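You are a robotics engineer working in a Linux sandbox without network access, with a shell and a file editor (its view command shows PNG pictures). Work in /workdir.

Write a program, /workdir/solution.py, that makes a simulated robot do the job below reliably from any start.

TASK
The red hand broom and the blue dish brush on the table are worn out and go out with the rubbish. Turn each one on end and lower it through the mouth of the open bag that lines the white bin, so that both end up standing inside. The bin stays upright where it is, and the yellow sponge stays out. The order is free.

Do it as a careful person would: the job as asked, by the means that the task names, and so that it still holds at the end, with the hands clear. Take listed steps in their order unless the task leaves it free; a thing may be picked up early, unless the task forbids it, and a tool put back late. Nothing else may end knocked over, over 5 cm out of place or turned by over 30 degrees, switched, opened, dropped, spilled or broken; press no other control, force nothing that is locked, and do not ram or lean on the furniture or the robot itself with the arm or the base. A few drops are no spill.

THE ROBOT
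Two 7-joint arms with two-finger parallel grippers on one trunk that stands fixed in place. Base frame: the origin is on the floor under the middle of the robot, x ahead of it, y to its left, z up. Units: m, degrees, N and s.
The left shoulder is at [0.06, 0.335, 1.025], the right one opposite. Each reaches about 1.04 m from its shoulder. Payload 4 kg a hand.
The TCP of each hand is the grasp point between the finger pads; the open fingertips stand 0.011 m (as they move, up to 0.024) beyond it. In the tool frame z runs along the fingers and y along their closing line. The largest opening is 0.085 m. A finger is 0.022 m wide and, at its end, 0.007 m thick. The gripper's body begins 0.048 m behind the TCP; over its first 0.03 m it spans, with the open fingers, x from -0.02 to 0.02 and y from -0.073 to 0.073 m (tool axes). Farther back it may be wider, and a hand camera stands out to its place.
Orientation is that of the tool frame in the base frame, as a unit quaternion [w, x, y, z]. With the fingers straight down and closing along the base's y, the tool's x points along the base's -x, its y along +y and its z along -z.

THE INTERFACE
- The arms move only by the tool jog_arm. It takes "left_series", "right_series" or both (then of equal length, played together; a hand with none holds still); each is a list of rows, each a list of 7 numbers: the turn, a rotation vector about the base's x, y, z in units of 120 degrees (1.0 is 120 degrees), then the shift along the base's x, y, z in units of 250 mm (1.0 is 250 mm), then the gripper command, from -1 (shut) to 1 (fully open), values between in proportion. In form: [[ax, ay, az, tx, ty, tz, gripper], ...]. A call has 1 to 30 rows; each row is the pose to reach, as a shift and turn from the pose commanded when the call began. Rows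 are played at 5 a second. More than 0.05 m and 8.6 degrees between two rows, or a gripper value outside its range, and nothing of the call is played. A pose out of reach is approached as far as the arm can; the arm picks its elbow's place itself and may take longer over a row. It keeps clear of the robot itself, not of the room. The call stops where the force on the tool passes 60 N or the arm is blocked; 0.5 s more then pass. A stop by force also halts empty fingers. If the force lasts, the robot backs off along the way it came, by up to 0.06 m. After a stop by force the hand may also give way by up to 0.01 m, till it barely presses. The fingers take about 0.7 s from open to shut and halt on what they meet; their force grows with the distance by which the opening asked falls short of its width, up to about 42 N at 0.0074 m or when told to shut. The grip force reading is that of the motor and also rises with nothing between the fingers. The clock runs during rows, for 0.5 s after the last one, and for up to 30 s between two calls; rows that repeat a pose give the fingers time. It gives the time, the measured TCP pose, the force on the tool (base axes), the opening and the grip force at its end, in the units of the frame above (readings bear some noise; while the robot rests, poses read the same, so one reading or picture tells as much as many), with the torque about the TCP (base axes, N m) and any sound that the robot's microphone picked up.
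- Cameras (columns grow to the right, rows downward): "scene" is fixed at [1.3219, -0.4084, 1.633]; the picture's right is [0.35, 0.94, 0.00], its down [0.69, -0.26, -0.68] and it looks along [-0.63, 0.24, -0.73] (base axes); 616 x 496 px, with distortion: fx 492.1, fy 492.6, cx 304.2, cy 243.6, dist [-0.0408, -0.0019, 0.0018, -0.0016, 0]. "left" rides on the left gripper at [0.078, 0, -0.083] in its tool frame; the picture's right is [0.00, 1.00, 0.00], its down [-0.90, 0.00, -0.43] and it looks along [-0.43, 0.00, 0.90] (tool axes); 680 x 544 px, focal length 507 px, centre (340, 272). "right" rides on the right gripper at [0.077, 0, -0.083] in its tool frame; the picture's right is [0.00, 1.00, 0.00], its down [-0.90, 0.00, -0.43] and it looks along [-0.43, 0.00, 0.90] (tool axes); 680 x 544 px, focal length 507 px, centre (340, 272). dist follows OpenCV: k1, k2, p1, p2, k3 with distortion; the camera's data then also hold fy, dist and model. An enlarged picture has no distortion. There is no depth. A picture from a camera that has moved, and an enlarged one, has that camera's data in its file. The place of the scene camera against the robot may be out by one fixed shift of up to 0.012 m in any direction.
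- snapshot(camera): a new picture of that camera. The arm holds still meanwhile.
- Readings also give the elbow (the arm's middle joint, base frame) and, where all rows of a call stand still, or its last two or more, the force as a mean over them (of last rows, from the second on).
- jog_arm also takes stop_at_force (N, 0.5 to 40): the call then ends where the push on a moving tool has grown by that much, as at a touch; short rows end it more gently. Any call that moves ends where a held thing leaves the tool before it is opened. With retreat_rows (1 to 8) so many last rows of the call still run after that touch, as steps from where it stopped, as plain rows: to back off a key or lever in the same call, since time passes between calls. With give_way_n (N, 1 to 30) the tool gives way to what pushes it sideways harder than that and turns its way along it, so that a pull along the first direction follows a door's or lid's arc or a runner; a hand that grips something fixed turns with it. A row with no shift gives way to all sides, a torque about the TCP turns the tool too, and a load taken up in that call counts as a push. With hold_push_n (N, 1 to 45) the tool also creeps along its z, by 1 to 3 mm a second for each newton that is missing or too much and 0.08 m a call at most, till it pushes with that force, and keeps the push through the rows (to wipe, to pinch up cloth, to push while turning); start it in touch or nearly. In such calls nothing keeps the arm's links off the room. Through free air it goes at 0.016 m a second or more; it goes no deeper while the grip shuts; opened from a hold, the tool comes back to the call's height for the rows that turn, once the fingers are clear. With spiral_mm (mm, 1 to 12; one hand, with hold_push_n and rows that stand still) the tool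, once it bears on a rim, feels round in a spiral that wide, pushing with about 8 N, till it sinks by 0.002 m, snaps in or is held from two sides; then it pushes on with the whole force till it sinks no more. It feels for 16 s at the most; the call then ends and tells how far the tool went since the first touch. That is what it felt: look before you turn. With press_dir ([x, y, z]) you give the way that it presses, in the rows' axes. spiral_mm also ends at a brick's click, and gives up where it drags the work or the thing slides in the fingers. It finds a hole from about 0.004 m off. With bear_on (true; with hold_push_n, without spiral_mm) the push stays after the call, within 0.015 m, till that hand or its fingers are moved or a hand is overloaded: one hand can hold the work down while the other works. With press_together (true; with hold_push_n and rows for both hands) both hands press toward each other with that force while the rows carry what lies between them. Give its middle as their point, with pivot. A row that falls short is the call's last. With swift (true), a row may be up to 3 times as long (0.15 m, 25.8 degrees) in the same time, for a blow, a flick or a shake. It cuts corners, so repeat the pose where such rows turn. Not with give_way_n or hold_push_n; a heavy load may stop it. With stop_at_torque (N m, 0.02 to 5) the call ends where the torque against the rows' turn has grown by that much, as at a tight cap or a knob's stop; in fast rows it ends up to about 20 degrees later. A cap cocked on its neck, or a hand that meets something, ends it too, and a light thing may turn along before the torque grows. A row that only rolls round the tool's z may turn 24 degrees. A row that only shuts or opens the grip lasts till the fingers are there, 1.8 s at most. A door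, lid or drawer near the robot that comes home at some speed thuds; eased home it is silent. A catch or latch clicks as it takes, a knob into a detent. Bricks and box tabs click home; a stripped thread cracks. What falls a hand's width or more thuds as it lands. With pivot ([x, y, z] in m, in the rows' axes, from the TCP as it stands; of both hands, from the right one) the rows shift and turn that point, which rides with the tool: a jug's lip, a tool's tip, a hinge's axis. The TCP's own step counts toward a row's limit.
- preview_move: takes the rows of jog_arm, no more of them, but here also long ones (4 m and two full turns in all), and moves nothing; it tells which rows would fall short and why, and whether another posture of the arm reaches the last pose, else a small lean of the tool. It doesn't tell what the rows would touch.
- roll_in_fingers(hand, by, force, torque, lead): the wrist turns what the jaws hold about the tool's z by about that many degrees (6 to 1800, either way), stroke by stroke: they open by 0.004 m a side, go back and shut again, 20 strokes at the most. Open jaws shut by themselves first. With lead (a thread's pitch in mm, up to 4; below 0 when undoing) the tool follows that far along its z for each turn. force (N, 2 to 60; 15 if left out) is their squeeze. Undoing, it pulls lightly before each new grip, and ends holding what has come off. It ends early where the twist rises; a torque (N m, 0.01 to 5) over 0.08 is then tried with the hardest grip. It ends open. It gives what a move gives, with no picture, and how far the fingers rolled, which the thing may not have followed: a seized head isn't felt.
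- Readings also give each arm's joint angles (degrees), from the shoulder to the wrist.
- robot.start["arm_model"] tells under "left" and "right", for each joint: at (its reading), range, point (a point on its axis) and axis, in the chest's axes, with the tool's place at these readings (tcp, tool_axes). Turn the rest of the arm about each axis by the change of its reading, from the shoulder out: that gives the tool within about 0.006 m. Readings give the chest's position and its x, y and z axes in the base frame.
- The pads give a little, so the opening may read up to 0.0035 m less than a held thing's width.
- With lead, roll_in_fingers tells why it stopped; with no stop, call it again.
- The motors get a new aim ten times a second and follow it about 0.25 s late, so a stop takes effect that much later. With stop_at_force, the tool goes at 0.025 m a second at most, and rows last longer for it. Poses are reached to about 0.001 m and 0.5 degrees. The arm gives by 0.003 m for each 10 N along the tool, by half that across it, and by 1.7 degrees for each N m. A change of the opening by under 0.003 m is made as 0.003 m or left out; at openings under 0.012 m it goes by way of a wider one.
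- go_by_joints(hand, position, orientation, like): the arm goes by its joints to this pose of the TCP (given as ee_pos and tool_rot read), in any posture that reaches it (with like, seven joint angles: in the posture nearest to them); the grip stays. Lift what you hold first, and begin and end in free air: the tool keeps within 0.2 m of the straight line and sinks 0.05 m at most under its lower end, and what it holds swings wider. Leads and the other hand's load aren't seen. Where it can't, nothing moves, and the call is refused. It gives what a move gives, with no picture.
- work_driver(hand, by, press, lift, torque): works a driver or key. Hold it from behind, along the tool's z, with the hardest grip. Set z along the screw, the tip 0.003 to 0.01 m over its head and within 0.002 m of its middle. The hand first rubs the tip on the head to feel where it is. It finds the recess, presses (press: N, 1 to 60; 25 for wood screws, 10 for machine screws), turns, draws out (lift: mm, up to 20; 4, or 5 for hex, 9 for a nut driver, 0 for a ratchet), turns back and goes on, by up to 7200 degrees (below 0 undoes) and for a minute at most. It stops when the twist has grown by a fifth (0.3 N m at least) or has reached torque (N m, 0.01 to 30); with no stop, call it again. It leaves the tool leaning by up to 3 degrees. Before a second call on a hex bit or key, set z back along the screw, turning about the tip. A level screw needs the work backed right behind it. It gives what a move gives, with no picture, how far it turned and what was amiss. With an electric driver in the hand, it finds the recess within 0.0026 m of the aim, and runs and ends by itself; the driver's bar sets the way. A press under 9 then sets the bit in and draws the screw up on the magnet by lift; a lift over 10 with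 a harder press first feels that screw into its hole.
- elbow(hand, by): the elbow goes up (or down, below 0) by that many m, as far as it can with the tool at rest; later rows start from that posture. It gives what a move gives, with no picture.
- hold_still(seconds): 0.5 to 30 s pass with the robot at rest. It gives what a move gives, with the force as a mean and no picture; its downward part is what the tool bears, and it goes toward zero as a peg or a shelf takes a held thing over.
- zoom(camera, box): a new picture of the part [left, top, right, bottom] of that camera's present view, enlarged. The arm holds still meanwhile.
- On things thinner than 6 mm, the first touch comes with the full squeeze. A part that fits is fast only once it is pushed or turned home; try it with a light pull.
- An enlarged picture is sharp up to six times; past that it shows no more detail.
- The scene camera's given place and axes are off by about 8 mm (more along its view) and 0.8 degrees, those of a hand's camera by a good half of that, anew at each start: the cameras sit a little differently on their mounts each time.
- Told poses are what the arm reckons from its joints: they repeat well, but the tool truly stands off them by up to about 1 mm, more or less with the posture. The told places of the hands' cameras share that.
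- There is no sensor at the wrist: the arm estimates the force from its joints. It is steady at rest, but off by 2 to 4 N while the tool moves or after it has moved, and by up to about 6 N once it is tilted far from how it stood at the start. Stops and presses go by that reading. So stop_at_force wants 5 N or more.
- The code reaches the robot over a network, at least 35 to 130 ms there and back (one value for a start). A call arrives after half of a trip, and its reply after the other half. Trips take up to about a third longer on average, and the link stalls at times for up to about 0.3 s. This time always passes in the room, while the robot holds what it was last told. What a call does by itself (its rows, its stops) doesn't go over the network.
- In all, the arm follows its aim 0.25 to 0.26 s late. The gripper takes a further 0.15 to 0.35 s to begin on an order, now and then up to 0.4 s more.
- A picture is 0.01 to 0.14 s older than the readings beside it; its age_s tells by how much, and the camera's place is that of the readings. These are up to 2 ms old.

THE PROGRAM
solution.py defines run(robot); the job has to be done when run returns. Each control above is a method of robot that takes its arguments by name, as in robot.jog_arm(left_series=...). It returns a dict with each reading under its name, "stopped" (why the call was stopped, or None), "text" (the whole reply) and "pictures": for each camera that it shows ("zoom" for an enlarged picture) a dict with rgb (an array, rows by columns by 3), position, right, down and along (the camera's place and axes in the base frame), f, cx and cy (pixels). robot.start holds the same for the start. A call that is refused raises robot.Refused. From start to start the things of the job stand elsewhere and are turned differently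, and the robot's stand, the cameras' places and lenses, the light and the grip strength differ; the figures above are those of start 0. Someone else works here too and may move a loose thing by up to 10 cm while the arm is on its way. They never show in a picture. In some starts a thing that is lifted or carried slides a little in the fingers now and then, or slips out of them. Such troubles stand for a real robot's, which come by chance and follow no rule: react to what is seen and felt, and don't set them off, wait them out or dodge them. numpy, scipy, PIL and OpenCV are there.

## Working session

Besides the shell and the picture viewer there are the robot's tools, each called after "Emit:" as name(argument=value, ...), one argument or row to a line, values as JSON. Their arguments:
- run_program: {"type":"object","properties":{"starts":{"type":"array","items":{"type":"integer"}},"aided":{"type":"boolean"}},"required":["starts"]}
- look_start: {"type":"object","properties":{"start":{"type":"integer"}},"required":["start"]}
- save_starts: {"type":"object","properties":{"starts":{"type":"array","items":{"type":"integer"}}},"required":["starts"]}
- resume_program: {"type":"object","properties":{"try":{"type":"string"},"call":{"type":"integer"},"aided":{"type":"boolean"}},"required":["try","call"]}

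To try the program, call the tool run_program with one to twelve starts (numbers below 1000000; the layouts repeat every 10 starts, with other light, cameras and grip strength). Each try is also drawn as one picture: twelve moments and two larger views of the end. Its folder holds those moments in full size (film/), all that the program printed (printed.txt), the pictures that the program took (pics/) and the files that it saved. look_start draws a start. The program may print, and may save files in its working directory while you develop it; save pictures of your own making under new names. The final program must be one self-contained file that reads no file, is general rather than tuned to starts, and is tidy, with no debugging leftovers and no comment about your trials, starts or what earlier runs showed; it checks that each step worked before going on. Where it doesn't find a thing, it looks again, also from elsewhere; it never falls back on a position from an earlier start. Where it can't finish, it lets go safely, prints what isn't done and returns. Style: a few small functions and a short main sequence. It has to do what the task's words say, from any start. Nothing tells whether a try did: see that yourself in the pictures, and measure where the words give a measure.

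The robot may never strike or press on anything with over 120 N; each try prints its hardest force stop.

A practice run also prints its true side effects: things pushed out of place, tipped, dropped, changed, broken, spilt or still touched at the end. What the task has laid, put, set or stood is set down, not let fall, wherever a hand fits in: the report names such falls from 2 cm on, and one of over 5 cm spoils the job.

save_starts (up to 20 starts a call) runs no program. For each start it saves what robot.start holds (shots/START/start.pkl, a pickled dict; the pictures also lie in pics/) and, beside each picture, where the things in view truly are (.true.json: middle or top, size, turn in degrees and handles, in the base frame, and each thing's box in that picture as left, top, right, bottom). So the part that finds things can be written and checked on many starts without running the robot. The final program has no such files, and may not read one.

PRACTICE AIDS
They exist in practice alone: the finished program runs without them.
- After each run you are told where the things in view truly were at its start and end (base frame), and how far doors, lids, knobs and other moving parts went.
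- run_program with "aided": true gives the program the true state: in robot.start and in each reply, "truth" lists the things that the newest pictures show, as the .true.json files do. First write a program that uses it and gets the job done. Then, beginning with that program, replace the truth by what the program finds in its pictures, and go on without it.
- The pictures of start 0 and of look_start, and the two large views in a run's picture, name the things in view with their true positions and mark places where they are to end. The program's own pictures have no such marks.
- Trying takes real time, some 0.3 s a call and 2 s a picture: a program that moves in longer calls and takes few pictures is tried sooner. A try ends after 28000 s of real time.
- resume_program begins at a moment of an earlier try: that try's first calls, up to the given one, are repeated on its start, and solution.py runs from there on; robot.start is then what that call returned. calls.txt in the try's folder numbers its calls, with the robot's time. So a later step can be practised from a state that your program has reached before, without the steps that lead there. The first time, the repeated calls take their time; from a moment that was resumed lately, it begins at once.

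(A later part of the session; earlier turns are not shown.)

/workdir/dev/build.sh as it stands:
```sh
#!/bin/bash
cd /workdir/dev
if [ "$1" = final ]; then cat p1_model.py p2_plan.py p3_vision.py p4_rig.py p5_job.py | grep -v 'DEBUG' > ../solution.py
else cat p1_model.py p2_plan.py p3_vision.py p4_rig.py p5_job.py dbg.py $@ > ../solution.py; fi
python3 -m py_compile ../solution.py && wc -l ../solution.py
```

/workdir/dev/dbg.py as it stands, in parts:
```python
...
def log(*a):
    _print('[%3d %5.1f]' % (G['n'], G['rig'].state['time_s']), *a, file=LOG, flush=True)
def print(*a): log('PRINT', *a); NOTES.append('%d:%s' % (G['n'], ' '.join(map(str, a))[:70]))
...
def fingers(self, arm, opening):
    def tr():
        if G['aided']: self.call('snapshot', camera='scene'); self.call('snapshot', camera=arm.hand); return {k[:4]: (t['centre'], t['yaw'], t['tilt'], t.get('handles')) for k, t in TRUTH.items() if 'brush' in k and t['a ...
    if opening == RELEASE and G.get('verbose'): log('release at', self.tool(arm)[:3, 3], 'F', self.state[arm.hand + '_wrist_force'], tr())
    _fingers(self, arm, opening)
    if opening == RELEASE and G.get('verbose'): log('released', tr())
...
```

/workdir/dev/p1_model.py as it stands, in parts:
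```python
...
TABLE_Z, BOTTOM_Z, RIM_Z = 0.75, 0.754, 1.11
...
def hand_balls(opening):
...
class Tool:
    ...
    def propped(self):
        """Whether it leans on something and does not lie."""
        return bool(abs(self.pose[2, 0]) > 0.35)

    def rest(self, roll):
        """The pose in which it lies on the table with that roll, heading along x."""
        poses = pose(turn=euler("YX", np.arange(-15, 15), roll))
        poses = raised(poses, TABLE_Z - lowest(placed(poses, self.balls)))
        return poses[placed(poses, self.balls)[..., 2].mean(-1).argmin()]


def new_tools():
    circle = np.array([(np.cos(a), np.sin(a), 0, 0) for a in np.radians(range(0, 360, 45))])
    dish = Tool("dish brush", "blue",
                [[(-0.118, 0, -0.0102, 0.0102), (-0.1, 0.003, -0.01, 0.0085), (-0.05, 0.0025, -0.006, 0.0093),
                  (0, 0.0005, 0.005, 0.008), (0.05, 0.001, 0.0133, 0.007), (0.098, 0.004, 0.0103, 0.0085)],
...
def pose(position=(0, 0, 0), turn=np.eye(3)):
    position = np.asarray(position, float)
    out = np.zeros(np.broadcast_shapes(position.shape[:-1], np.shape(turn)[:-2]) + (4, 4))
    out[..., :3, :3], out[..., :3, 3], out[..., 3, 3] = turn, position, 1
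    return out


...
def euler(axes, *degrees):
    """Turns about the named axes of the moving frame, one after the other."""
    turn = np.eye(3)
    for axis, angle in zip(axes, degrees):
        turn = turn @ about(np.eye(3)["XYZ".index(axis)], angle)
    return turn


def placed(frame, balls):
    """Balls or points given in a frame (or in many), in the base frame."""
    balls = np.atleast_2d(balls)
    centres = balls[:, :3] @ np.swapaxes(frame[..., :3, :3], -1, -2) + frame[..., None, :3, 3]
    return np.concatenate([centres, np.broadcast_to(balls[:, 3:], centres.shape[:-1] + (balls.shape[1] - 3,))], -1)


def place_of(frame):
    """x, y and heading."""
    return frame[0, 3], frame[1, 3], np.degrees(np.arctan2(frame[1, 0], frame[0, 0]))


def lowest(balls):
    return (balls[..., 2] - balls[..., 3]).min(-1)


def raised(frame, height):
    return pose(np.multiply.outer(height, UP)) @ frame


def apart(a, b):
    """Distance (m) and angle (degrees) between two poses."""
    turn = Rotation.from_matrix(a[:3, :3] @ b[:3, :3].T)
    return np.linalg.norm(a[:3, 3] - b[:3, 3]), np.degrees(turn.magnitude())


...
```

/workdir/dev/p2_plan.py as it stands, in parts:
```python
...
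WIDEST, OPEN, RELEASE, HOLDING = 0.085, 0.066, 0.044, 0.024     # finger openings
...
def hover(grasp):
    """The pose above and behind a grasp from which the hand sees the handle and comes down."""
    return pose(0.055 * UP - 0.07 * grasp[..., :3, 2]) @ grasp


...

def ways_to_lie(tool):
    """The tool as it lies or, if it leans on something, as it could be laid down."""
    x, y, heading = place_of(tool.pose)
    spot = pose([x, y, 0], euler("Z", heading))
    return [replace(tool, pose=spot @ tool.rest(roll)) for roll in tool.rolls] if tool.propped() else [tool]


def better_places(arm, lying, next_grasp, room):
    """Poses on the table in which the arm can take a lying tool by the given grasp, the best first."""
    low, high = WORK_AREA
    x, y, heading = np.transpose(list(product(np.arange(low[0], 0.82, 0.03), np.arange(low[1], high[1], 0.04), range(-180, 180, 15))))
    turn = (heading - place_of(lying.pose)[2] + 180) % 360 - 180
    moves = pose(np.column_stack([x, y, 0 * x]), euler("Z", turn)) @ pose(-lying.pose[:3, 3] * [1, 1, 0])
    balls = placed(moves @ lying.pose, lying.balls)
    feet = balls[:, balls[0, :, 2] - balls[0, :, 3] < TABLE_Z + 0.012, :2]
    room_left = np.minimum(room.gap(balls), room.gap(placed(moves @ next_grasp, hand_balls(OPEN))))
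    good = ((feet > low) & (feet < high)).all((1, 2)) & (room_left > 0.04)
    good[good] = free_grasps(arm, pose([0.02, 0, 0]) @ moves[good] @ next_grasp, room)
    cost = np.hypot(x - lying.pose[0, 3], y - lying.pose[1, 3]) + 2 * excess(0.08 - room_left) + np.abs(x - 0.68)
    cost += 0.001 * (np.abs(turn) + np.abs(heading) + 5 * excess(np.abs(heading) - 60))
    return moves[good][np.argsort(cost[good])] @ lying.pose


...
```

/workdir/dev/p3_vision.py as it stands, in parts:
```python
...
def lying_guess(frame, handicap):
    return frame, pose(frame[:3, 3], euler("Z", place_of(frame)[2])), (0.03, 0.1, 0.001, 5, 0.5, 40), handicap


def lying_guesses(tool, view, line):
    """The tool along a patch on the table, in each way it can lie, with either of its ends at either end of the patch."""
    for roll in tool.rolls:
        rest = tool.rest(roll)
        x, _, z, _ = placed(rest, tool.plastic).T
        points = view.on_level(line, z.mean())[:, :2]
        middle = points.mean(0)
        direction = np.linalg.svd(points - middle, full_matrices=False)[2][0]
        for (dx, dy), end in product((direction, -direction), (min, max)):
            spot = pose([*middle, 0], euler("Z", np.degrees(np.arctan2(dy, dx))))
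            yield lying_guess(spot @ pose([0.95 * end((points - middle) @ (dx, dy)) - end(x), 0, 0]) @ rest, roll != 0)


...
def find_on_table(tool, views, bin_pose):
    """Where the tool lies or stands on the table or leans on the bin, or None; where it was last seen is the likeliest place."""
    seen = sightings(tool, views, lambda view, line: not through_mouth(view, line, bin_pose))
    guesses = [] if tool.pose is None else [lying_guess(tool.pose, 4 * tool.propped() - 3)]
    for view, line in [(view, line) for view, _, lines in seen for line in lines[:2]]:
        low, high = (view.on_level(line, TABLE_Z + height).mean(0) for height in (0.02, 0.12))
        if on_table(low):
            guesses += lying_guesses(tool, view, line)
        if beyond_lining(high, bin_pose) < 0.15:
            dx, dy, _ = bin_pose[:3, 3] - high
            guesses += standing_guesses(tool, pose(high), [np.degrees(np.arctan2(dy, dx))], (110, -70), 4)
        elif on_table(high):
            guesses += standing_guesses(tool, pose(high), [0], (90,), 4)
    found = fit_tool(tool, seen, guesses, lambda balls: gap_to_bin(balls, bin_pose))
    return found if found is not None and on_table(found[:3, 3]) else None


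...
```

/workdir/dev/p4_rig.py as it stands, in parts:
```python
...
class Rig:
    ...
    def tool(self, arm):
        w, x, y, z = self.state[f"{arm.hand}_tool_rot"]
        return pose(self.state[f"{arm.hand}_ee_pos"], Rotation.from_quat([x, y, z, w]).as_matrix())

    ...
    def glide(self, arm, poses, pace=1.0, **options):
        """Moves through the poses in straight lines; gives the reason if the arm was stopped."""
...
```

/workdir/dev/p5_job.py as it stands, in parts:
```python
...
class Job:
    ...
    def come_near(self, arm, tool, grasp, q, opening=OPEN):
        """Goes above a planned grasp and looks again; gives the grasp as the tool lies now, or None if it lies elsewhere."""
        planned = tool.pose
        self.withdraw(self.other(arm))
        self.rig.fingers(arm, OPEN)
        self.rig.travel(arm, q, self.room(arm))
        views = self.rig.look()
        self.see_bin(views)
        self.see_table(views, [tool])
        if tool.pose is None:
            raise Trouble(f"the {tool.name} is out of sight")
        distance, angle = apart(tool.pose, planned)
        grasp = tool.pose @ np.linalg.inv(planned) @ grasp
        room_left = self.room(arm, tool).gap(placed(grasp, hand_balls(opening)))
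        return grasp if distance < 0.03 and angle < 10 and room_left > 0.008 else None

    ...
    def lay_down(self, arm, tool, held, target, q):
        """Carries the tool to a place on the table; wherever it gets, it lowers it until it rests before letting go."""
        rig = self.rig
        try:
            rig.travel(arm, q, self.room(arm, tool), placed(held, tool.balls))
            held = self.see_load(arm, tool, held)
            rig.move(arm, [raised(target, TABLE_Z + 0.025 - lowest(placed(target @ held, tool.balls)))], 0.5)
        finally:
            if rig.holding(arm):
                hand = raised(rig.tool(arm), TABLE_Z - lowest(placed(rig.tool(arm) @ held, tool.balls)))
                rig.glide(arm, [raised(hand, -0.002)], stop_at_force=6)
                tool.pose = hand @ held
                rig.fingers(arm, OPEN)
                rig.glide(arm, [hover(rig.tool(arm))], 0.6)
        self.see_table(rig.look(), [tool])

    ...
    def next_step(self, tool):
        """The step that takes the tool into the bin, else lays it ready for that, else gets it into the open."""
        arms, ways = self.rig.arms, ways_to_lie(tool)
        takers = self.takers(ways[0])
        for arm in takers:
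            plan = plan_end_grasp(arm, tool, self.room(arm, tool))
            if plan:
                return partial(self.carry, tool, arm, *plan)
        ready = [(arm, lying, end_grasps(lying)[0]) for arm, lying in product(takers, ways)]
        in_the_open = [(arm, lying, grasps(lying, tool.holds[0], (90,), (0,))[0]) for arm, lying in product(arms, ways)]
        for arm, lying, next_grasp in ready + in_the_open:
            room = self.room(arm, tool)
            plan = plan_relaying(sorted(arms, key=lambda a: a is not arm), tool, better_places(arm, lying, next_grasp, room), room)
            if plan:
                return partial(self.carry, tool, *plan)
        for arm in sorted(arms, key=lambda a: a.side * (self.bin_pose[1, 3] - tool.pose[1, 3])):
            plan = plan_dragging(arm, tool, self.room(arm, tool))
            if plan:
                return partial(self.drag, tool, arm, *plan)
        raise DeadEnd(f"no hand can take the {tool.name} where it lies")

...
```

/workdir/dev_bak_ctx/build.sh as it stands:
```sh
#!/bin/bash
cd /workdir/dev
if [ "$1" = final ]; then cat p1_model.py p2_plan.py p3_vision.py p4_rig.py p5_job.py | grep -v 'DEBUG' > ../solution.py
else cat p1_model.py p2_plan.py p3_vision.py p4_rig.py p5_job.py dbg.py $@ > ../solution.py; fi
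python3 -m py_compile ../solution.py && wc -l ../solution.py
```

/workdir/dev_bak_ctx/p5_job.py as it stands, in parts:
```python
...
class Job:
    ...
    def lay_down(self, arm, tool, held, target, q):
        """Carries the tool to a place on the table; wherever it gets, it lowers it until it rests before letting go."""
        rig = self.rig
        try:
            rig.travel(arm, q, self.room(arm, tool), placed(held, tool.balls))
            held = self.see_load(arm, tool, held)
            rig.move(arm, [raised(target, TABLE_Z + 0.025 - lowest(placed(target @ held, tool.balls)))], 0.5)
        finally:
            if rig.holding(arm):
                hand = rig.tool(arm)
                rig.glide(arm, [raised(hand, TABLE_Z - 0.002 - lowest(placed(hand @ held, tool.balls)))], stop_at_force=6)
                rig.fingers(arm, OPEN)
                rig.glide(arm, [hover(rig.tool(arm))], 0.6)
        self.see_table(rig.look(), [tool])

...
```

```bash
cd /workdir/dev; python3 - <<'E'
s=open('p5_job.py').read()
old=s[s.index("                hand = raised(rig.tool(arm), TABLE_Z - lowest(placed(rig.tool(arm) @ held"):s.index("                rig.fingers(arm, OPEN)\n                rig.glide(arm, [hover(rig.tool(arm))], 0.6)")]
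new='''                hand = rig.tool(arm)
                height = min(lowest(placed(hand @ held, tool.balls)) + 0.025, lowest(placed(hand, hand_balls(HOLDING))) + 0.002)
                rig.glide(arm, [raised(hand, TABLE_Z - height)], stop_at_force=6)
                tool.pose = rig.tool(arm) @ held
'''
s=s.replace(old,new).replace("it lowers it until it rests before letting go","it feels for the table before letting go")
s=s.replace("arms, ways = self.rig.arms, ways_to_lie(tool)","arms, ways = self.rig.arms, [replace(tool, pose=rest) for rest in tool.rests()] if tool.propped() else [tool]")
open('p5_job.py','w').write(s)
s=open('p2_plan.py').read()
s=s.replace(s[s.index("def ways_to_lie"):s.index("def better_places")],"")
open('p2_plan.py','w').write(s)
s=open('p1_model.py').read()
s=s.replace('''        return poses[placed(poses, self.balls)[..., 2].mean(-1).argmin()]
''','''        return poses[placed(poses, self.balls)[..., 2].mean(-1).argmin()]

    def rests(self):
        """The poses in which it could lie where it is."""
        x, y, heading = place_of(self.pose)
        return [pose([x, y, 0], euler("Z", heading)) @ self.rest(roll) for roll in self.rolls]
''')
open('p1_model.py','w').write(s)
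s=open('p3_vision.py').read()
s=s.replace('''    guesses = [] if tool.pose is None else [lying_guess(tool.pose, 4 * tool.propped() - 3)]
''','''    guesses = [] if tool.pose is None else [last_seen_guess(tool)]
''')
s=s.replace('''def lying_guesses(tool, view, line):''','''def last_seen_guess(tool):
    if tool.propped():
        return lying_guess(tool.pose, 1)
    return lying_guess(min(tool.rests(), key=lambda rest: apart(rest, tool.pose)[1]), -3)


def lying_guesses(tool, view, line):''')
open('p3_vision.py','w').write(s)
E
grep -n "ways_to_lie" *.py | grep -v "^old\|final_\|bak"; sed -n '/    def next_step/,/def throw_out/p' p5_job.py; ./build.sh
```

```text
    def next_step(self, tool):
        """The step that takes the tool into the bin, else lays it ready for that, else gets it into the open."""
        arms, ways = self.rig.arms, [replace(tool, pose=rest) for rest in tool.rests()] if tool.propped() else [tool]
        takers = self.takers(ways[0])
        for arm in takers:
            plan = plan_end_grasp(arm, tool, self.room(arm, tool))
            if plan:
                return partial(self.carry, tool, arm, *plan)
        ready = [(arm, lying, end_grasps(lying)[0]) for arm, lying in product(takers, ways)]
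        in_the_open = [(arm, lying, grasps(lying, tool.holds[0], (90,), (0,))[0]) for arm, lying in product(arms, ways)]
        for arm, lying, next_grasp in ready + in_the_open:
            room = self.room(arm, tool)
            plan = plan_relaying(sorted(arms, key=lambda a: a is not arm), tool, better_places(arm, lying, next_grasp, room), room)
            if plan:
                return partial(self.carry, tool, *plan)
        for arm in sorted(arms, key=lambda a: a.side * (self.bin_pose[1, 3] - tool.pose[1, 3])):
            plan = plan_dragging(arm, tool, self.room(arm, tool))
            if plan:
                return partial(self.drag, tool, arm, *plan)
        raise DeadEnd(f"no hand can take the {tool.name} where it lies")

    def throw_out(self, tool):
1271 ../solution.py
```

Emit:
run_program(
  starts=[65,27,7,5],
  aided=true,
)

```text
start 65: the program ran to its end; ended at 321 s after 187 calls; force stops 0; side effects: none; picture: runs/058_start65/film.png
truly, at the start (base frame, m): hand brush middle [0.757, 0.546, 0.789], turned -88.0 degrees; dish brush middle [0.67, -0.459, 0.77], turned 100.0 degrees; rubbish bin middle [0.732, -0.069, 0.93], turned 173.0 degrees
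truly, at the end (base frame, m): hand brush middle [0.747, -0.102, 0.894], turned 133.0 degrees; rubbish bin top [0.732, -0.069, 0.754], turned 173.0 degrees; dish brush middle [0.803, -0.029, 0.872], turned -145.0 degrees
27:the dish brush is not in the hand

start 27: the program ran to its end; ended at 298 s after 165 calls; force stops 0; side effects: none; picture: runs/058_start27/film.png
truly, at the start (base frame, m): hand brush middle [0.886, 0.31, 0.789], turned -93.0 degrees; dish brush middle [0.801, -0.3, 0.77], turned -87.0 degrees; rubbish bin middle [0.825, 0.0, 0.93], turned 90.0 degrees
truly, at the end (base frame, m): hand brush middle [0.856, -0.06, 0.894], turned 120.0 degrees; rubbish bin top [0.825, 0.0, 0.754], turned 90.0 degrees; dish brush middle [0.868, 0.061, 0.873], turned -125.0 degrees

start 7: the program ran to its end; ended at 285 s after 168 calls; force stops 0; side effects: none; picture: runs/058_start7/film.png
truly, at the start (base frame, m): hand brush middle [0.886, 0.31, 0.789], turned -93.0 degrees; dish brush middle [0.801, -0.3, 0.77], turned -87.0 degrees; rubbish bin middle [0.825, 0.0, 0.93], turned 90.0 degrees
truly, at the end (base frame, m): hand brush middle [0.857, -0.059, 0.894], turned 121.0 degrees; rubbish bin top [0.825, 0.0, 0.754], turned 90.0 degrees; dish brush middle [0.87, 0.061, 0.873], turned -122.0 degrees

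start 5: the program ran to its end; ended at 311 s after 182 calls; force stops 0; side effects: none; picture: runs/058_start5/film.png
truly, at the start (base frame, m): hand brush middle [0.757, 0.546, 0.789], turned -88.0 degrees; dish brush middle [0.67, -0.459, 0.77], turned 100.0 degrees; rubbish bin middle [0.732, -0.069, 0.93], turned 173.0 degrees
truly, at the end (base frame, m): hand brush middle [0.781, -0.118, 0.896], turned -123.0 degrees; rubbish bin top [0.732, -0.069, 0.754], turned 173.0 degrees; dish brush middle [0.804, -0.035, 0.873], turned -142.0 degrees
24:the right arm stopped: stopped in row 2 (right hand): the force on the
```

```bash
cd /workdir/dev; cat > lays.py <<'E'
import glob,re,sys
for f in sorted(glob.glob('/workdir/runs/%s/log.txt'%sys.argv[1])):
    A=open(f).read().split('\n'); I=[i for i,l in enumerate(A) if re.search(r' (hand|table) |relaying|PRINT',l)]
    for i,j in zip(I,I[1:]):
        a,b=A[i],A[j]
        if ' hand alpha' in a and ' table ' in b and 'true yaw' in a and 'true yaw' in b:
            ta,tb=[int(re.search(r'true yaw \S+ tilt (\d+)',x).group(1)) for x in (a,b)]
            print(f[14:-8],b[:5],'broom' if 'broom' in b else 'dish',re.search(r'-> (alpha.*?\])',a).group(1) if 'None' not in a else '',re.search(r'(tilt +\d+ lean \d+)',a).group(1),re.search(r'err (\[.*?\])',a).group(1),ta,'->',tb,re.search(r'\[0[^\]]*\]',b).group(0), '!!' if abs(ta-tb)>30 else '',[x[-52:] for x in A[i+1:j] if 'stopped' in x])
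E
python3 lays.py '058*'; grep -h "ERR" ../runs/058*/log.txt | cut -c1-220; sed -n 1,16p ../runs/058_start5/log.txt | grep -v insertion | cut -c1-220;  sed -n 1,14p ../runs/058_start65/log.txt | grep -v insertion | cut -c1-220;  python3 relset.py | grep "^058"
```

```text
[163 290.8] 24 inbin hand broom [ 0.831 -0.043  0.901] yaw   11 tilt  88 lean  2 cost 4 cov 0.97 marg 0.3 | err [-25  17   7] true yaw 120 tilt 82 !!ERR
[185 312.1] 27 inbin hand broom [ 0.734 -0.074  0.9  ] yaw  -84 tilt  87 lean  3 cost 4 cov 0.93 marg 0.7 | err [-13  28   6] true yaw 133 tilt 82 !!ERR
[ 14  23.0] bin 3 [  0.732  -0.07  172.983] clarity 21 err [-0. -1.] -0.0
[ 14  23.0] 1 table dish brush [ 0.667 -0.452  0.77 ] yaw  100 tilt   0 lean 90 cost 3 cov 1.00 marg 10.2 | err [-3  7  0] true yaw 100 tilt 0
[ 14  23.0] 2 table hand broom [0.759 0.545 0.789] yaw  -88 tilt   0 lean 90 cost 2 cov 1.00 marg 11.2 | err [ 2 -1  0] true yaw -88 tilt 0
[ 14  23.0] relaying 71 ('right', array([ 0.664, -0.437,  0.781]), array([ 0.731, -0.359,  0.781]))
[ 21  39.4] bin 3 [  0.724  -0.072 172.289] clarity 9 err [-8. -3.] -0.7
[ 21  39.4] 3 table dish brush [ 0.67  -0.458  0.77 ] yaw  100 tilt   1 lean 90 cost 3 cov 1.00 marg 17.3 | err [0 1 0] true yaw 100 tilt 0
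[ 23  44.2] stopped: jog_arm stopped in row 2 (right hand): the force on the tool changed by as much as was asked; the  [([0.6678, -0.4432, 0.7901], [0.6, -0.3, 1.3])]
[ 24  45.8] PRINT the right arm stopped: stopped in row 2 (right hand): the force on the tool changed by as much as was asked; the commanded pose now lies on the row's line, as far along as the tool got
[ 31  55.9] bin 3 [  0.732  -0.07  173.064] clarity 22 err [ 0. -1.] 0.1
[ 31  55.9] 4 table dish brush [ 0.616 -0.396  0.77 ] yaw  103 tilt   0 lean 90 cost 3 cov 1.00 marg 8.9 | err [-1  7  0] true yaw 103 tilt 4
[ 31  55.9] 5 table hand broom [0.759 0.545 0.789] yaw  -88 tilt   0 lean 90 cost 2 cov 1.00 marg 14.1 | err [ 2 -1  0] true yaw -88 tilt 0
[ 31  55.9] relaying 71 ('right', array([ 0.612, -0.381,  0.781]), array([ 0.698, -0.317,  0.781]))
[ 15  25.9] bin 3 [  0.733  -0.07  172.915] clarity 21 err [ 1. -1.] -0.1
[ 15  25.9] 1 table dish brush [ 0.672 -0.457  0.77 ] yaw   99 tilt   0 lean 90 cost 4 cov 1.00 marg 8.1 | err [2 2 0] true yaw 100 tilt 0
[ 15  25.9] 2 table hand broom [0.754 0.552 0.789] yaw  -88 tilt   0 lean 90 cost 3 cov 1.00 marg 9.2 | err [-3  6  0] true yaw -88 tilt 0
[ 15  25.9] relaying 76 ('right', array([ 0.67 , -0.442,  0.781]), array([ 0.731, -0.359,  0.781]))
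[ 22  42.6] bin 3 [  0.738  -0.071 171.756] clarity 7 err [ 6. -2.] -1.2
[ 22  42.6] 3 table dish brush [ 0.67  -0.458  0.77 ] yaw  100 tilt   0 lean 90 cost 4 cov 1.00 marg 12.6 | err [0 1 0] true yaw 100 tilt 0
[ 27  53.1] PRINT the dish brush is not in the hand
[ 34  63.5] bin 3 [  0.733  -0.07  172.926] clarity 22 err [ 1. -1.] -0.1
[ 34  63.5] 4 table dish brush [ 0.616 -0.477  0.77 ] yaw  103 tilt   0 lean 90 cost 3 cov 1.00 marg 8.6 | err [1 3 0] true yaw 103 tilt 0
[ 34  63.5] 5 table hand broom [0.754 0.552 0.789] yaw  -88 tilt   0 lean 90 cost 3 cov 1.00 marg 11.9 | err [-3  6  0] true yaw -88 tilt 0
058_27 foot [ 19. -11.] top [ 64. -36.] bristles  -15 fwd  13 side  -3 -> c [ 62. -41.] h [ 91. -58.] z 0.873 e 1
058_5 foot [-39.  -5.] top [-84. -27.] bristles -150 fwd  13 side  -1 -> c [-67. -43.] h [-92. -62.] z 0.873 e 0
058_65 foot [-35.  -4.] top [-86. -26.] bristles -147 fwd  14 side  -2 -> c [-66. -48.] h [-91. -64.] z 0.872 e 1
058_7 foot [ 17. -16.] top [ 57. -44.] bristles  -29 fwd  13 side  -1 -> c [ 61. -45.] h [ 89. -61.] z 0.873 e 0Traceback (most recent call last):
  File "/workdir/dev/lays.py", line 8, in <module>
    print(f[14:-8],b[:5],'broom' if 'broom' in b else 'dish',re.search(r'-> (alpha.*?\])',a).group(1) if 'None' not in a else '',re.search(r'(tilt +\d+ lean \d+)',a).group(1),re.search(r'err (\[.*?\])',a).group(1),ta,'->',tb,re.search(r'\[0[^\]]*\]',b).group(0), '!!' if abs(ta-tb)>30 else '',[x[-52:] for x in A[i+1:j] if 'stopped' in x])
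                                                                                                                                                                                                                                 ^^^^^^^^^^^^^^^^^^^^^^^^^^^^^^^^^
AttributeError: 'NoneType' object has no attribute 'group'
```

```bash
cd /workdir/dev; sed -i "s/re.search(r'\\\\\[0\[^/re.search(r'\\\\[ ?0[^/" lays.py; python3 lays.py '058*'; grep -h -B3 -A3 "relaying" ../runs/058_start7/log.txt | grep -v insertion | cut -c1-200 | head -20
```

```text
058_start27 [ 42  dish alpha -91 tcp [15.  0. 13.] tilt  11 lean 89 [ 2 -2  0] 4 -> 4 [ 0.751 -0.289  0.77 ]  ['the  [([0.7632, -0.2976, 0.7828], [0.1, 0.7, -1.8])]']
[ 13  22.1] 2 table hand broom [0.889 0.306 0.789] yaw  -93 tilt   0 lean 90 cost 7 cov 1.00 marg 11.5 | err [ 3 -4  0] true yaw -93 tilt 0
[ 13  22.1] relaying 193 ('right', array([ 0.808, -0.311,  0.782]), array([ 0.73 , -0.301,  0.782]))
[ 19  37.5] bin 3 [ 0.828 -0.004 89.658] clarity 11 err [ 3. -4.] -0.3
[ 19  37.5] 3 table dish brush [ 0.801 -0.298  0.77 ] yaw  -87 tilt   1 lean 90 cost 4 cov 1.00 marg 14.0 | err [0 2 0] true yaw -87 tilt 0
[ 25  44.4] 4 hand alpha -90 tcp [15. -1. 12.] -> alpha -89 tcp [14. -1. 12.] w [(0.0182, 26.0)] [ 0.802 -0.298  0.769] yaw  -87 tilt   2 lean 88 cost 7 cov 1.00 marg 10.3 | err [-1  2 -1] true yaw -8
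--
[ 93 157.1] 13 table hand broom [0.889 0.307 0.789] yaw  -93 tilt   0 lean 90 cost 4 cov 1.00 marg 11.8 | err [ 3 -3  0] true yaw -93 tilt 0
[ 93 157.1] relaying 546 ('left', array([0.89 , 0.352, 0.815]), array([0.65 , 0.331, 0.815]))
[ 99 169.7] bin 3 [ 0.829  0.003 90.581] clarity 10 err [4. 3.] 0.6
[ 99 169.7] 14 table hand broom [0.886 0.307 0.789] yaw  -93 tilt   0 lean 90 cost 9 cov 0.92 marg 24.0 | err [ 0 -3  0] true yaw -93 tilt 0
[105 176.0] 15 hand alpha 90 tcp [-45.  -2.  26.] -> alpha 87 tcp [-43.  -3.  27.] w [(0.0301, 25.6)] [0.889 0.308 0.788] yaw  -89 tilt   1 lean 89 cost 10 cov 0.55 marg 2.5 | err [-1 -2 -1] true yaw Traceback (most recent call last):
  File "/workdir/dev/lays.py", line 8, in <module>
    print(f[14:-8],b[:5],'broom' if 'broom' in b else 'dish',re.search(r'-> (alpha.*?\])',a).group(1) if 'None' not in a else '',re.search(r'(tilt +\d+ lean \d+)',a).group(1),re.search(r'err (\[.*?\])',a).group(1),ta,'->',tb,re.search(r'\[ ?0[^\]]*\]',b).group(0), '!!' if abs(ta-tb)>30 else '',[x[-52:] for x in A[i+1:j] if 'stopped' in x])
                                                                                                                                 ^^^^^^^^^^^^^^^^^^^^^^^^^^^^^^^^^^^^^^^^^^
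AttributeError: 'NoneType' object has no attribute 'group'
```

```bash
cd /workdir/dev; cat > lays.py <<'E'
import glob,re,sys
def g(p,s,k=1):
    m=re.search(p,s); return m.group(k) if m else '?'
for f in sorted(glob.glob('/workdir/runs/%s/log.txt'%sys.argv[1])):
    A=open(f).read().split('\n'); I=[i for i,l in enumerate(A) if re.search(r' (hand|table) |relaying|PRINT',l) and 'stopped:' not in l[:25]]
    for i,j in zip(I,I[1:]):
        a,b=A[i],A[j]
        if ' hand alpha' in a and ' table ' in b:
            print(f[14:-8],b[:5],'broom' if 'broom' in b else 'dish',g(r'-> (alpha.*?\]|None)',a),g(r'(tilt +\d+ lean \d+)',a),g(r'err (\[.*?\])',a),g(r'true yaw \S+ tilt (\d+)',a),'->',g(r'true yaw \S+ tilt (\d+)',b),g(r'\[ ?0[^\]]*\]',b,0),g(r'err (\[.*?\])',b),[x[-48:] for x in A[i+1:j] if 'stopped' in x])
E
python3 lays.py '058*'
```

```text
058_start27 [ 42  dish alpha -91 tcp [15.  0. 13.] tilt  11 lean 89 [ 2 -2  0] 4 -> 4 [ 0.751 -0.289  0.77 ] [ 1 -2  0] [' [([0.7632, -0.2976, 0.7828], [0.1, 0.7, -1.8])]']
058_start27 [ 91  broom alpha -56 tcp [-99.  -0.  10.] ? [ 1  3 -1] 96 -> 0 [0.891 0.303 0.789] [ 5 -7  0] ['  [([0.8575, 0.0565, 0.976], [-3.7, 1.5, -4.0])]']
058_start27 [121  broom alpha 91 tcp [-46.  -3.  27.] tilt   2 lean 88 [ 5 -3  1] 2 -> 0 [0.689 0.312 0.789] [ 2 -1  0] [' [([0.6502, 0.3315, 0.8149], [-0.6, 0.0, -0.8])]']
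058_start5 [ 60  dish alpha -91 tcp [14. -0. 11.] tilt   2 lean 88 [2 4 0] 5 -> 4 [ 0.688 -0.332  0.77 ] [-1  1  0] ['[([0.6981, -0.3169, 0.7813], [0.3, -0.2, -0.7])]']
058_start5 [108  broom alpha -58 tcp [-97.  -0.  10.] ? [-1  3 -1] 94 -> 0 [0.759 0.546 0.789] [2 0 0] ['[([0.8098, -0.0539, 0.9743], [-0.5, 1.3, -0.8])]']
058_start5 [137  broom alpha -121 tcp [-43.   0.  26.] tilt  14 lean 76 [ 0  0 10] 21 -> 177 [0.722 0.553 0.781] [-3  6  1] []
058_start65 [ 64  dish alpha -89 tcp [16. -0. 12.] tilt   1 lean 89 [1 0 0] 5 -> 0 [ 0.719 -0.37   0.771] [0 2 1] ['  [([0.7307, -0.359, 0.7818], [-1.4, 1.0, 1.5])]']
058_start65 [112  broom alpha -58 tcp [-99.  -0.   7.] ? [-1  1  0] 95 -> 0 [0.754 0.552 0.789] [-3  6  0] [' [([0.8114, -0.0553, 0.975], [-0.7, -1.1, 0.4])]']
058_start65 [141  broom alpha -133 tcp [-44.   0.  25.] tilt   2 lean 88 [-1  2  0] 0 -> 0 [0.66  0.51  0.789] [-1  2  0] ['[([0.6381, 0.5472, 0.8144], [-1.7, -1.3, -5.0])]']
058_start7 [ 41  dish alpha -89 tcp [13. -1. 13.] tilt   2 lean 88 [ 0  0 -1] 4 -> 4 [ 0.722 -0.288  0.77 ] [0 2 0] ['[([0.7306, -0.3004, 0.7811], [-1.8, -0.6, 1.1])]']
058_start7 [ 93  broom alpha -57 tcp [-100.   -0.   10.] ? [0 4 0] 95 -> 0 [0.889 0.307 0.789] [ 3 -3  0] [' [([0.8635, 0.0526, 0.9779], [-1.5, -1.6, 1.5])]']
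058_start7 [123  broom alpha 87 tcp [-45.  -3.  27.] tilt   2 lean 89 [ 2 -1 -1] 2 -> 0 [0.69  0.314 0.789] [2 0 0] ['[([0.6501, 0.3318, 0.8156], [-0.6, -1.6, -0.9])]']
```

```bash
cd /workdir/dev; grep -v "insertion\|\] bin" ../runs/058_start5/log.txt | sed -n '/^\[108/,$p' | cut -c1-230; sed -n 120,137p ../runs/058_start5/calls.txt | tr '\n' ';'
```

```text
[108 181.4] 16 table hand broom [0.759 0.546 0.789] yaw  -88 tilt   0 lean 90 cost 2 cov 1.00 marg 11.3 | err [2 0 0] true yaw -88 tilt 0
[108 181.4] relaying 476 ('left', array([0.758, 0.589, 0.814]), array([0.639, 0.547, 0.814]))
[115 195.8] 17 table hand broom [0.758 0.547 0.789] yaw  -88 tilt   1 lean 90 cost 7 cov 0.94 marg 17.6 | err [1 1 0] true yaw -88 tilt 0
[121 202.3] 18 hand alpha -135 tcp [-43.  -0.  25.] -> alpha -135 tcp [-43.   0.  24.] w [(0.0219, 31.2)] [0.758 0.548 0.79 ] yaw  -88 tilt   1 lean 90 cost 3 cov 0.74 marg 5.2 | err [1 2 1] true yaw -88 tilt 0
[125 205.0] 19 hand alpha -135 tcp [-43.  -0.  25.] -> alpha -127 tcp [-42.   0.  25.] w [(0.0219, 32.0)] [0.758 0.551 0.844] yaw  -88 tilt   8 lean 82 cost 3 cov 0.69 marg 5.1 | err [0 2 4] true yaw -88 tilt 9
[130 213.9] 20 hand alpha -127 tcp [-42.   0.  25.] -> alpha -121 tcp [-43.   0.  26.] w [(0.0219, 32.1)] [0.68  0.474 0.882] yaw  -60 tilt  14 lean 76 cost 5 cov 0.76 marg 4.4 | err [ 0  0 10] true yaw -60 tilt 21
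[137 222.2] 21 table hand broom [0.722 0.553 0.781] yaw  -49 tilt 177 lean 87 cost 5 cov 0.49 marg 9.0 | err [-3  6  1] true yaw -49 tilt 177
[143 232.9] 22 table hand broom [0.724 0.549 0.781] yaw  -49 tilt 177 lean 87 cost 9 cov 0.59 marg 15.0 | err [-1  2  1] true yaw -49 tilt 177
[149 239.4] 23 hand alpha -57 tcp [-106.    0.   10.] -> alpha -56 tcp [-108.   -0.   11.] w [(0.0219, 31.9)] [0.725 0.548 0.78 ] yaw  -48 tilt 176 lean 86 cost 5 cov 0.75 marg 7.6 | err [1 2 0] true yaw -49 tilt 177
[153 241.3] 24 hand alpha -57 tcp [-106.    0.   10.] -> alpha -57 tcp [-106.    0.   10.] w [(0.0219, 31.5)] [0.724 0.551 0.842] yaw  -48 tilt 177 lean 87 cost 4 cov 0.68 marg 7.5 | err [-1  3  1] true yaw -49 tilt 177
[160 259.8] 25 hand alpha -57 tcp [-106.    0.   10.] -> alpha -57 tcp [-109.    0.   10.] w [(0.0219, 31.9)] [ 0.702 -0.05   1.291] yaw  -21 tilt  78 lean 13 cost 12 cov 1.00 marg 10.3 | err [ 1  1 -1] true yaw -24 tilt 77
[165 283.5] stopped: jog_arm stopped in row 3 (left hand): the force on the tool changed by as much as was asked; the c [([0.8037, -0.1153, 1.0048], [2.4, -1.7, -5.8])]
[167 283.5] release at [ 0.804 -0.115  1.005] F [2.4, -1.7, -5.8] {'hand': ([0.789, -0.113, 0.897], -153.0, 92, [[0.814, -0.124, 0.981]]), 'dish': ([0.804, -0.035, 0.873], -142.0, 73, [[0.831, -0.019, 0.93]])}
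[170 285.5] released {'hand': ([0.782, -0.117, 0.896], -122.0, 90, [[0.803, -0.129, 0.981]]), 'dish': ([0.804, -0.035, 0.873], -142.0, 73, [[0.831, -0.019, 0.93]])}
[180 304.0] 26 inbin dish brush [ 0.799 -0.038  0.873] yaw -147 tilt  71 lean 20 cost 10 cov 1.00 marg 2.6 | err [-5 -3  0] true yaw -142 tilt 73
[180 304.0] 27 inbin hand broom [ 0.782 -0.125  0.901] yaw  133 tilt  98 lean 10 cost 6 cov 0.50 marg 3.0 | err [ 1 -7  5] true yaw -123 tilt 90
[182 310.6] END {'hand brush': ([0.781, -0.118, 0.896], 90, [[0.802, -0.13, 0.981]]), 'dish brush': ([0.804, -0.035, 0.873], 73, [[0.831, -0.019, 0.93]])} cpu 68
120 202.4 s snapshot;121 202.5 s snapshot;122 205.0 s jog_arm;123 205.0 s snapshot;124 205.1 s snapshot;125 205.2 s snapshot;126 212.0 s jog_arm;127 213.9 s jog_arm;128 214.0 s snapshot;129 214.1 s snapshot;130 214.2 s snapshot;131 216.0 s jog_arm;132 218.6 s jog_arm;133 220.6 s jog_arm;134 222.2 s jog_arm;135 222.3 s snapshot;136 222.4 s snapshot;137 222.5 s snapshot;
```

```bash
cd /workdir/dev; python3 - <<'E'
s=open('p5_job.py').read()
old=s[s.index("                hand = rig.tool(arm)\n                height = min("):s.index("                tool.pose = rig.tool(arm) @ held\n")]
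new='''                height = lowest(placed(rig.tool(arm), hand_balls(HOLDING))) - TABLE_Z
                rig.glide(arm, [raised(rig.tool(arm), -height - 0.002)], stop_at_force=6)
'''
s=s.replace(old,new)
open('p5_job.py','w').write(s)
E
sed -n '/    def lay_down/,/def bring_over/p' p5_job.py; ./build.sh
```

```text
    def lay_down(self, arm, tool, held, target, q):
        """Carries the tool to a place on the table; wherever it gets, it feels for the table before letting go."""
        rig = self.rig
        try:
            rig.travel(arm, q, self.room(arm, tool), placed(held, tool.balls))
            held = self.see_load(arm, tool, held)
            rig.move(arm, [raised(target, TABLE_Z + 0.025 - lowest(placed(target @ held, tool.balls)))], 0.5)
        finally:
            if rig.holding(arm):
                height = lowest(placed(rig.tool(arm), hand_balls(HOLDING))) - TABLE_Z
                rig.glide(arm, [raised(rig.tool(arm), -height - 0.002)], stop_at_force=6)
                tool.pose = rig.tool(arm) @ held
                rig.fingers(arm, OPEN)
                rig.glide(arm, [hover(rig.tool(arm))], 0.6)
        self.see_table(rig.look(), [tool])

    def bring_over_mouth(self, arm, tool, held):
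1270 ../solution.py
```

Emit:
run_program(
  starts=[5,6,67,2],
  aided=true,
)

```text
start 5: the program ran to its end; ended at 283 s after 166 calls; force stops 0; side effects: none; picture: runs/059_start5/film.png
truly, at the start (base frame, m): hand brush middle [0.757, 0.546, 0.789], turned -88.0 degrees; dish brush middle [0.67, -0.459, 0.77], turned 100.0 degrees; rubbish bin middle [0.732, -0.069, 0.93], turned 173.0 degrees
truly, at the end (base frame, m): hand brush middle [0.734, -0.103, 0.894], turned 132.0 degrees; rubbish bin top [0.732, -0.069, 0.754], turned 173.0 degrees; dish brush middle [0.802, -0.031, 0.872], turned -144.0 degrees

start 6: the program ran to its end; ended at 245 s after 136 calls; force stops 0; side effects: none; picture: runs/059_start6/film.png
truly, at the start (base frame, m): hand brush middle [0.669, 0.596, 0.789], turned -116.0 degrees; dish brush middle [0.735, -0.418, 0.77], turned -38.0 degrees; rubbish bin middle [0.775, 0.0, 0.93], turned 90.0 degrees
truly, at the end (base frame, m): hand brush middle [0.808, -0.061, 0.894], turned 117.0 degrees; rubbish bin top [0.775, 0.0, 0.754], turned 90.0 degrees; dish brush middle [0.821, 0.065, 0.872], turned -131.0 degrees

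start 67: the program ran to its end; ended at 669 s after 388 calls; force stops 0; side effects: none; picture: runs/059_start67/film.png
truly, at the start (base frame, m): hand brush middle [0.886, 0.31, 0.789], turned -93.0 degrees; dish brush middle [0.801, -0.3, 0.77], turned -87.0 degrees
truly, at the end (base frame, m): hand brush middle [0.866, 0.055, 0.894], turned 137.0 degrees; rubbish bin top [0.825, 0.001, 0.754], turned 90.0 degrees; dish brush middle [0.836, 0.002, 0.794], turned 122.0 degrees
60:the right arm stopped: stopped in row 14 (right hand): the held thing  | 108:the dish brush is not in the hand | 131:the right arm stopped: stopped in row 5 (right hand): the held thing l | 182:the right arm stopped: stopped in row 16 (right hand): the held thing  | 201:!! MOVED sponge [0.975, -0.3, 0.766] [0.977, -0.301, 0.766] 89.0 0 | 242:the dish brush is not in the hand | 388:Not done: the dish brush lies in the bin and does not stand.

start 2: the program ran to its end; ended at 294 s after 156 calls; force stops 0; side effects: none; picture: runs/059_start2/film.png
truly, at the start (base frame, m): hand brush middle [0.67, 0.431, 0.789], turned -107.0 degrees; rubbish bin top [0.812, 0.079, 0.754], turned -5.0 degrees; dish brush middle [0.75, -0.147, 0.77], turned 178.0 degrees; rubbish bin middle [0.812, 0.079, 0.93], turned -5.0 degrees
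truly, at the end (base frame, m): hand brush middle [0.795, 0.045, 0.894], turned 144.0 degrees; rubbish bin top [0.812, 0.079, 0.754], turned -5.0 degrees; dish brush middle [0.879, 0.114, 0.872], turned -142.0 degrees
26:the dish brush is not in the hand
```

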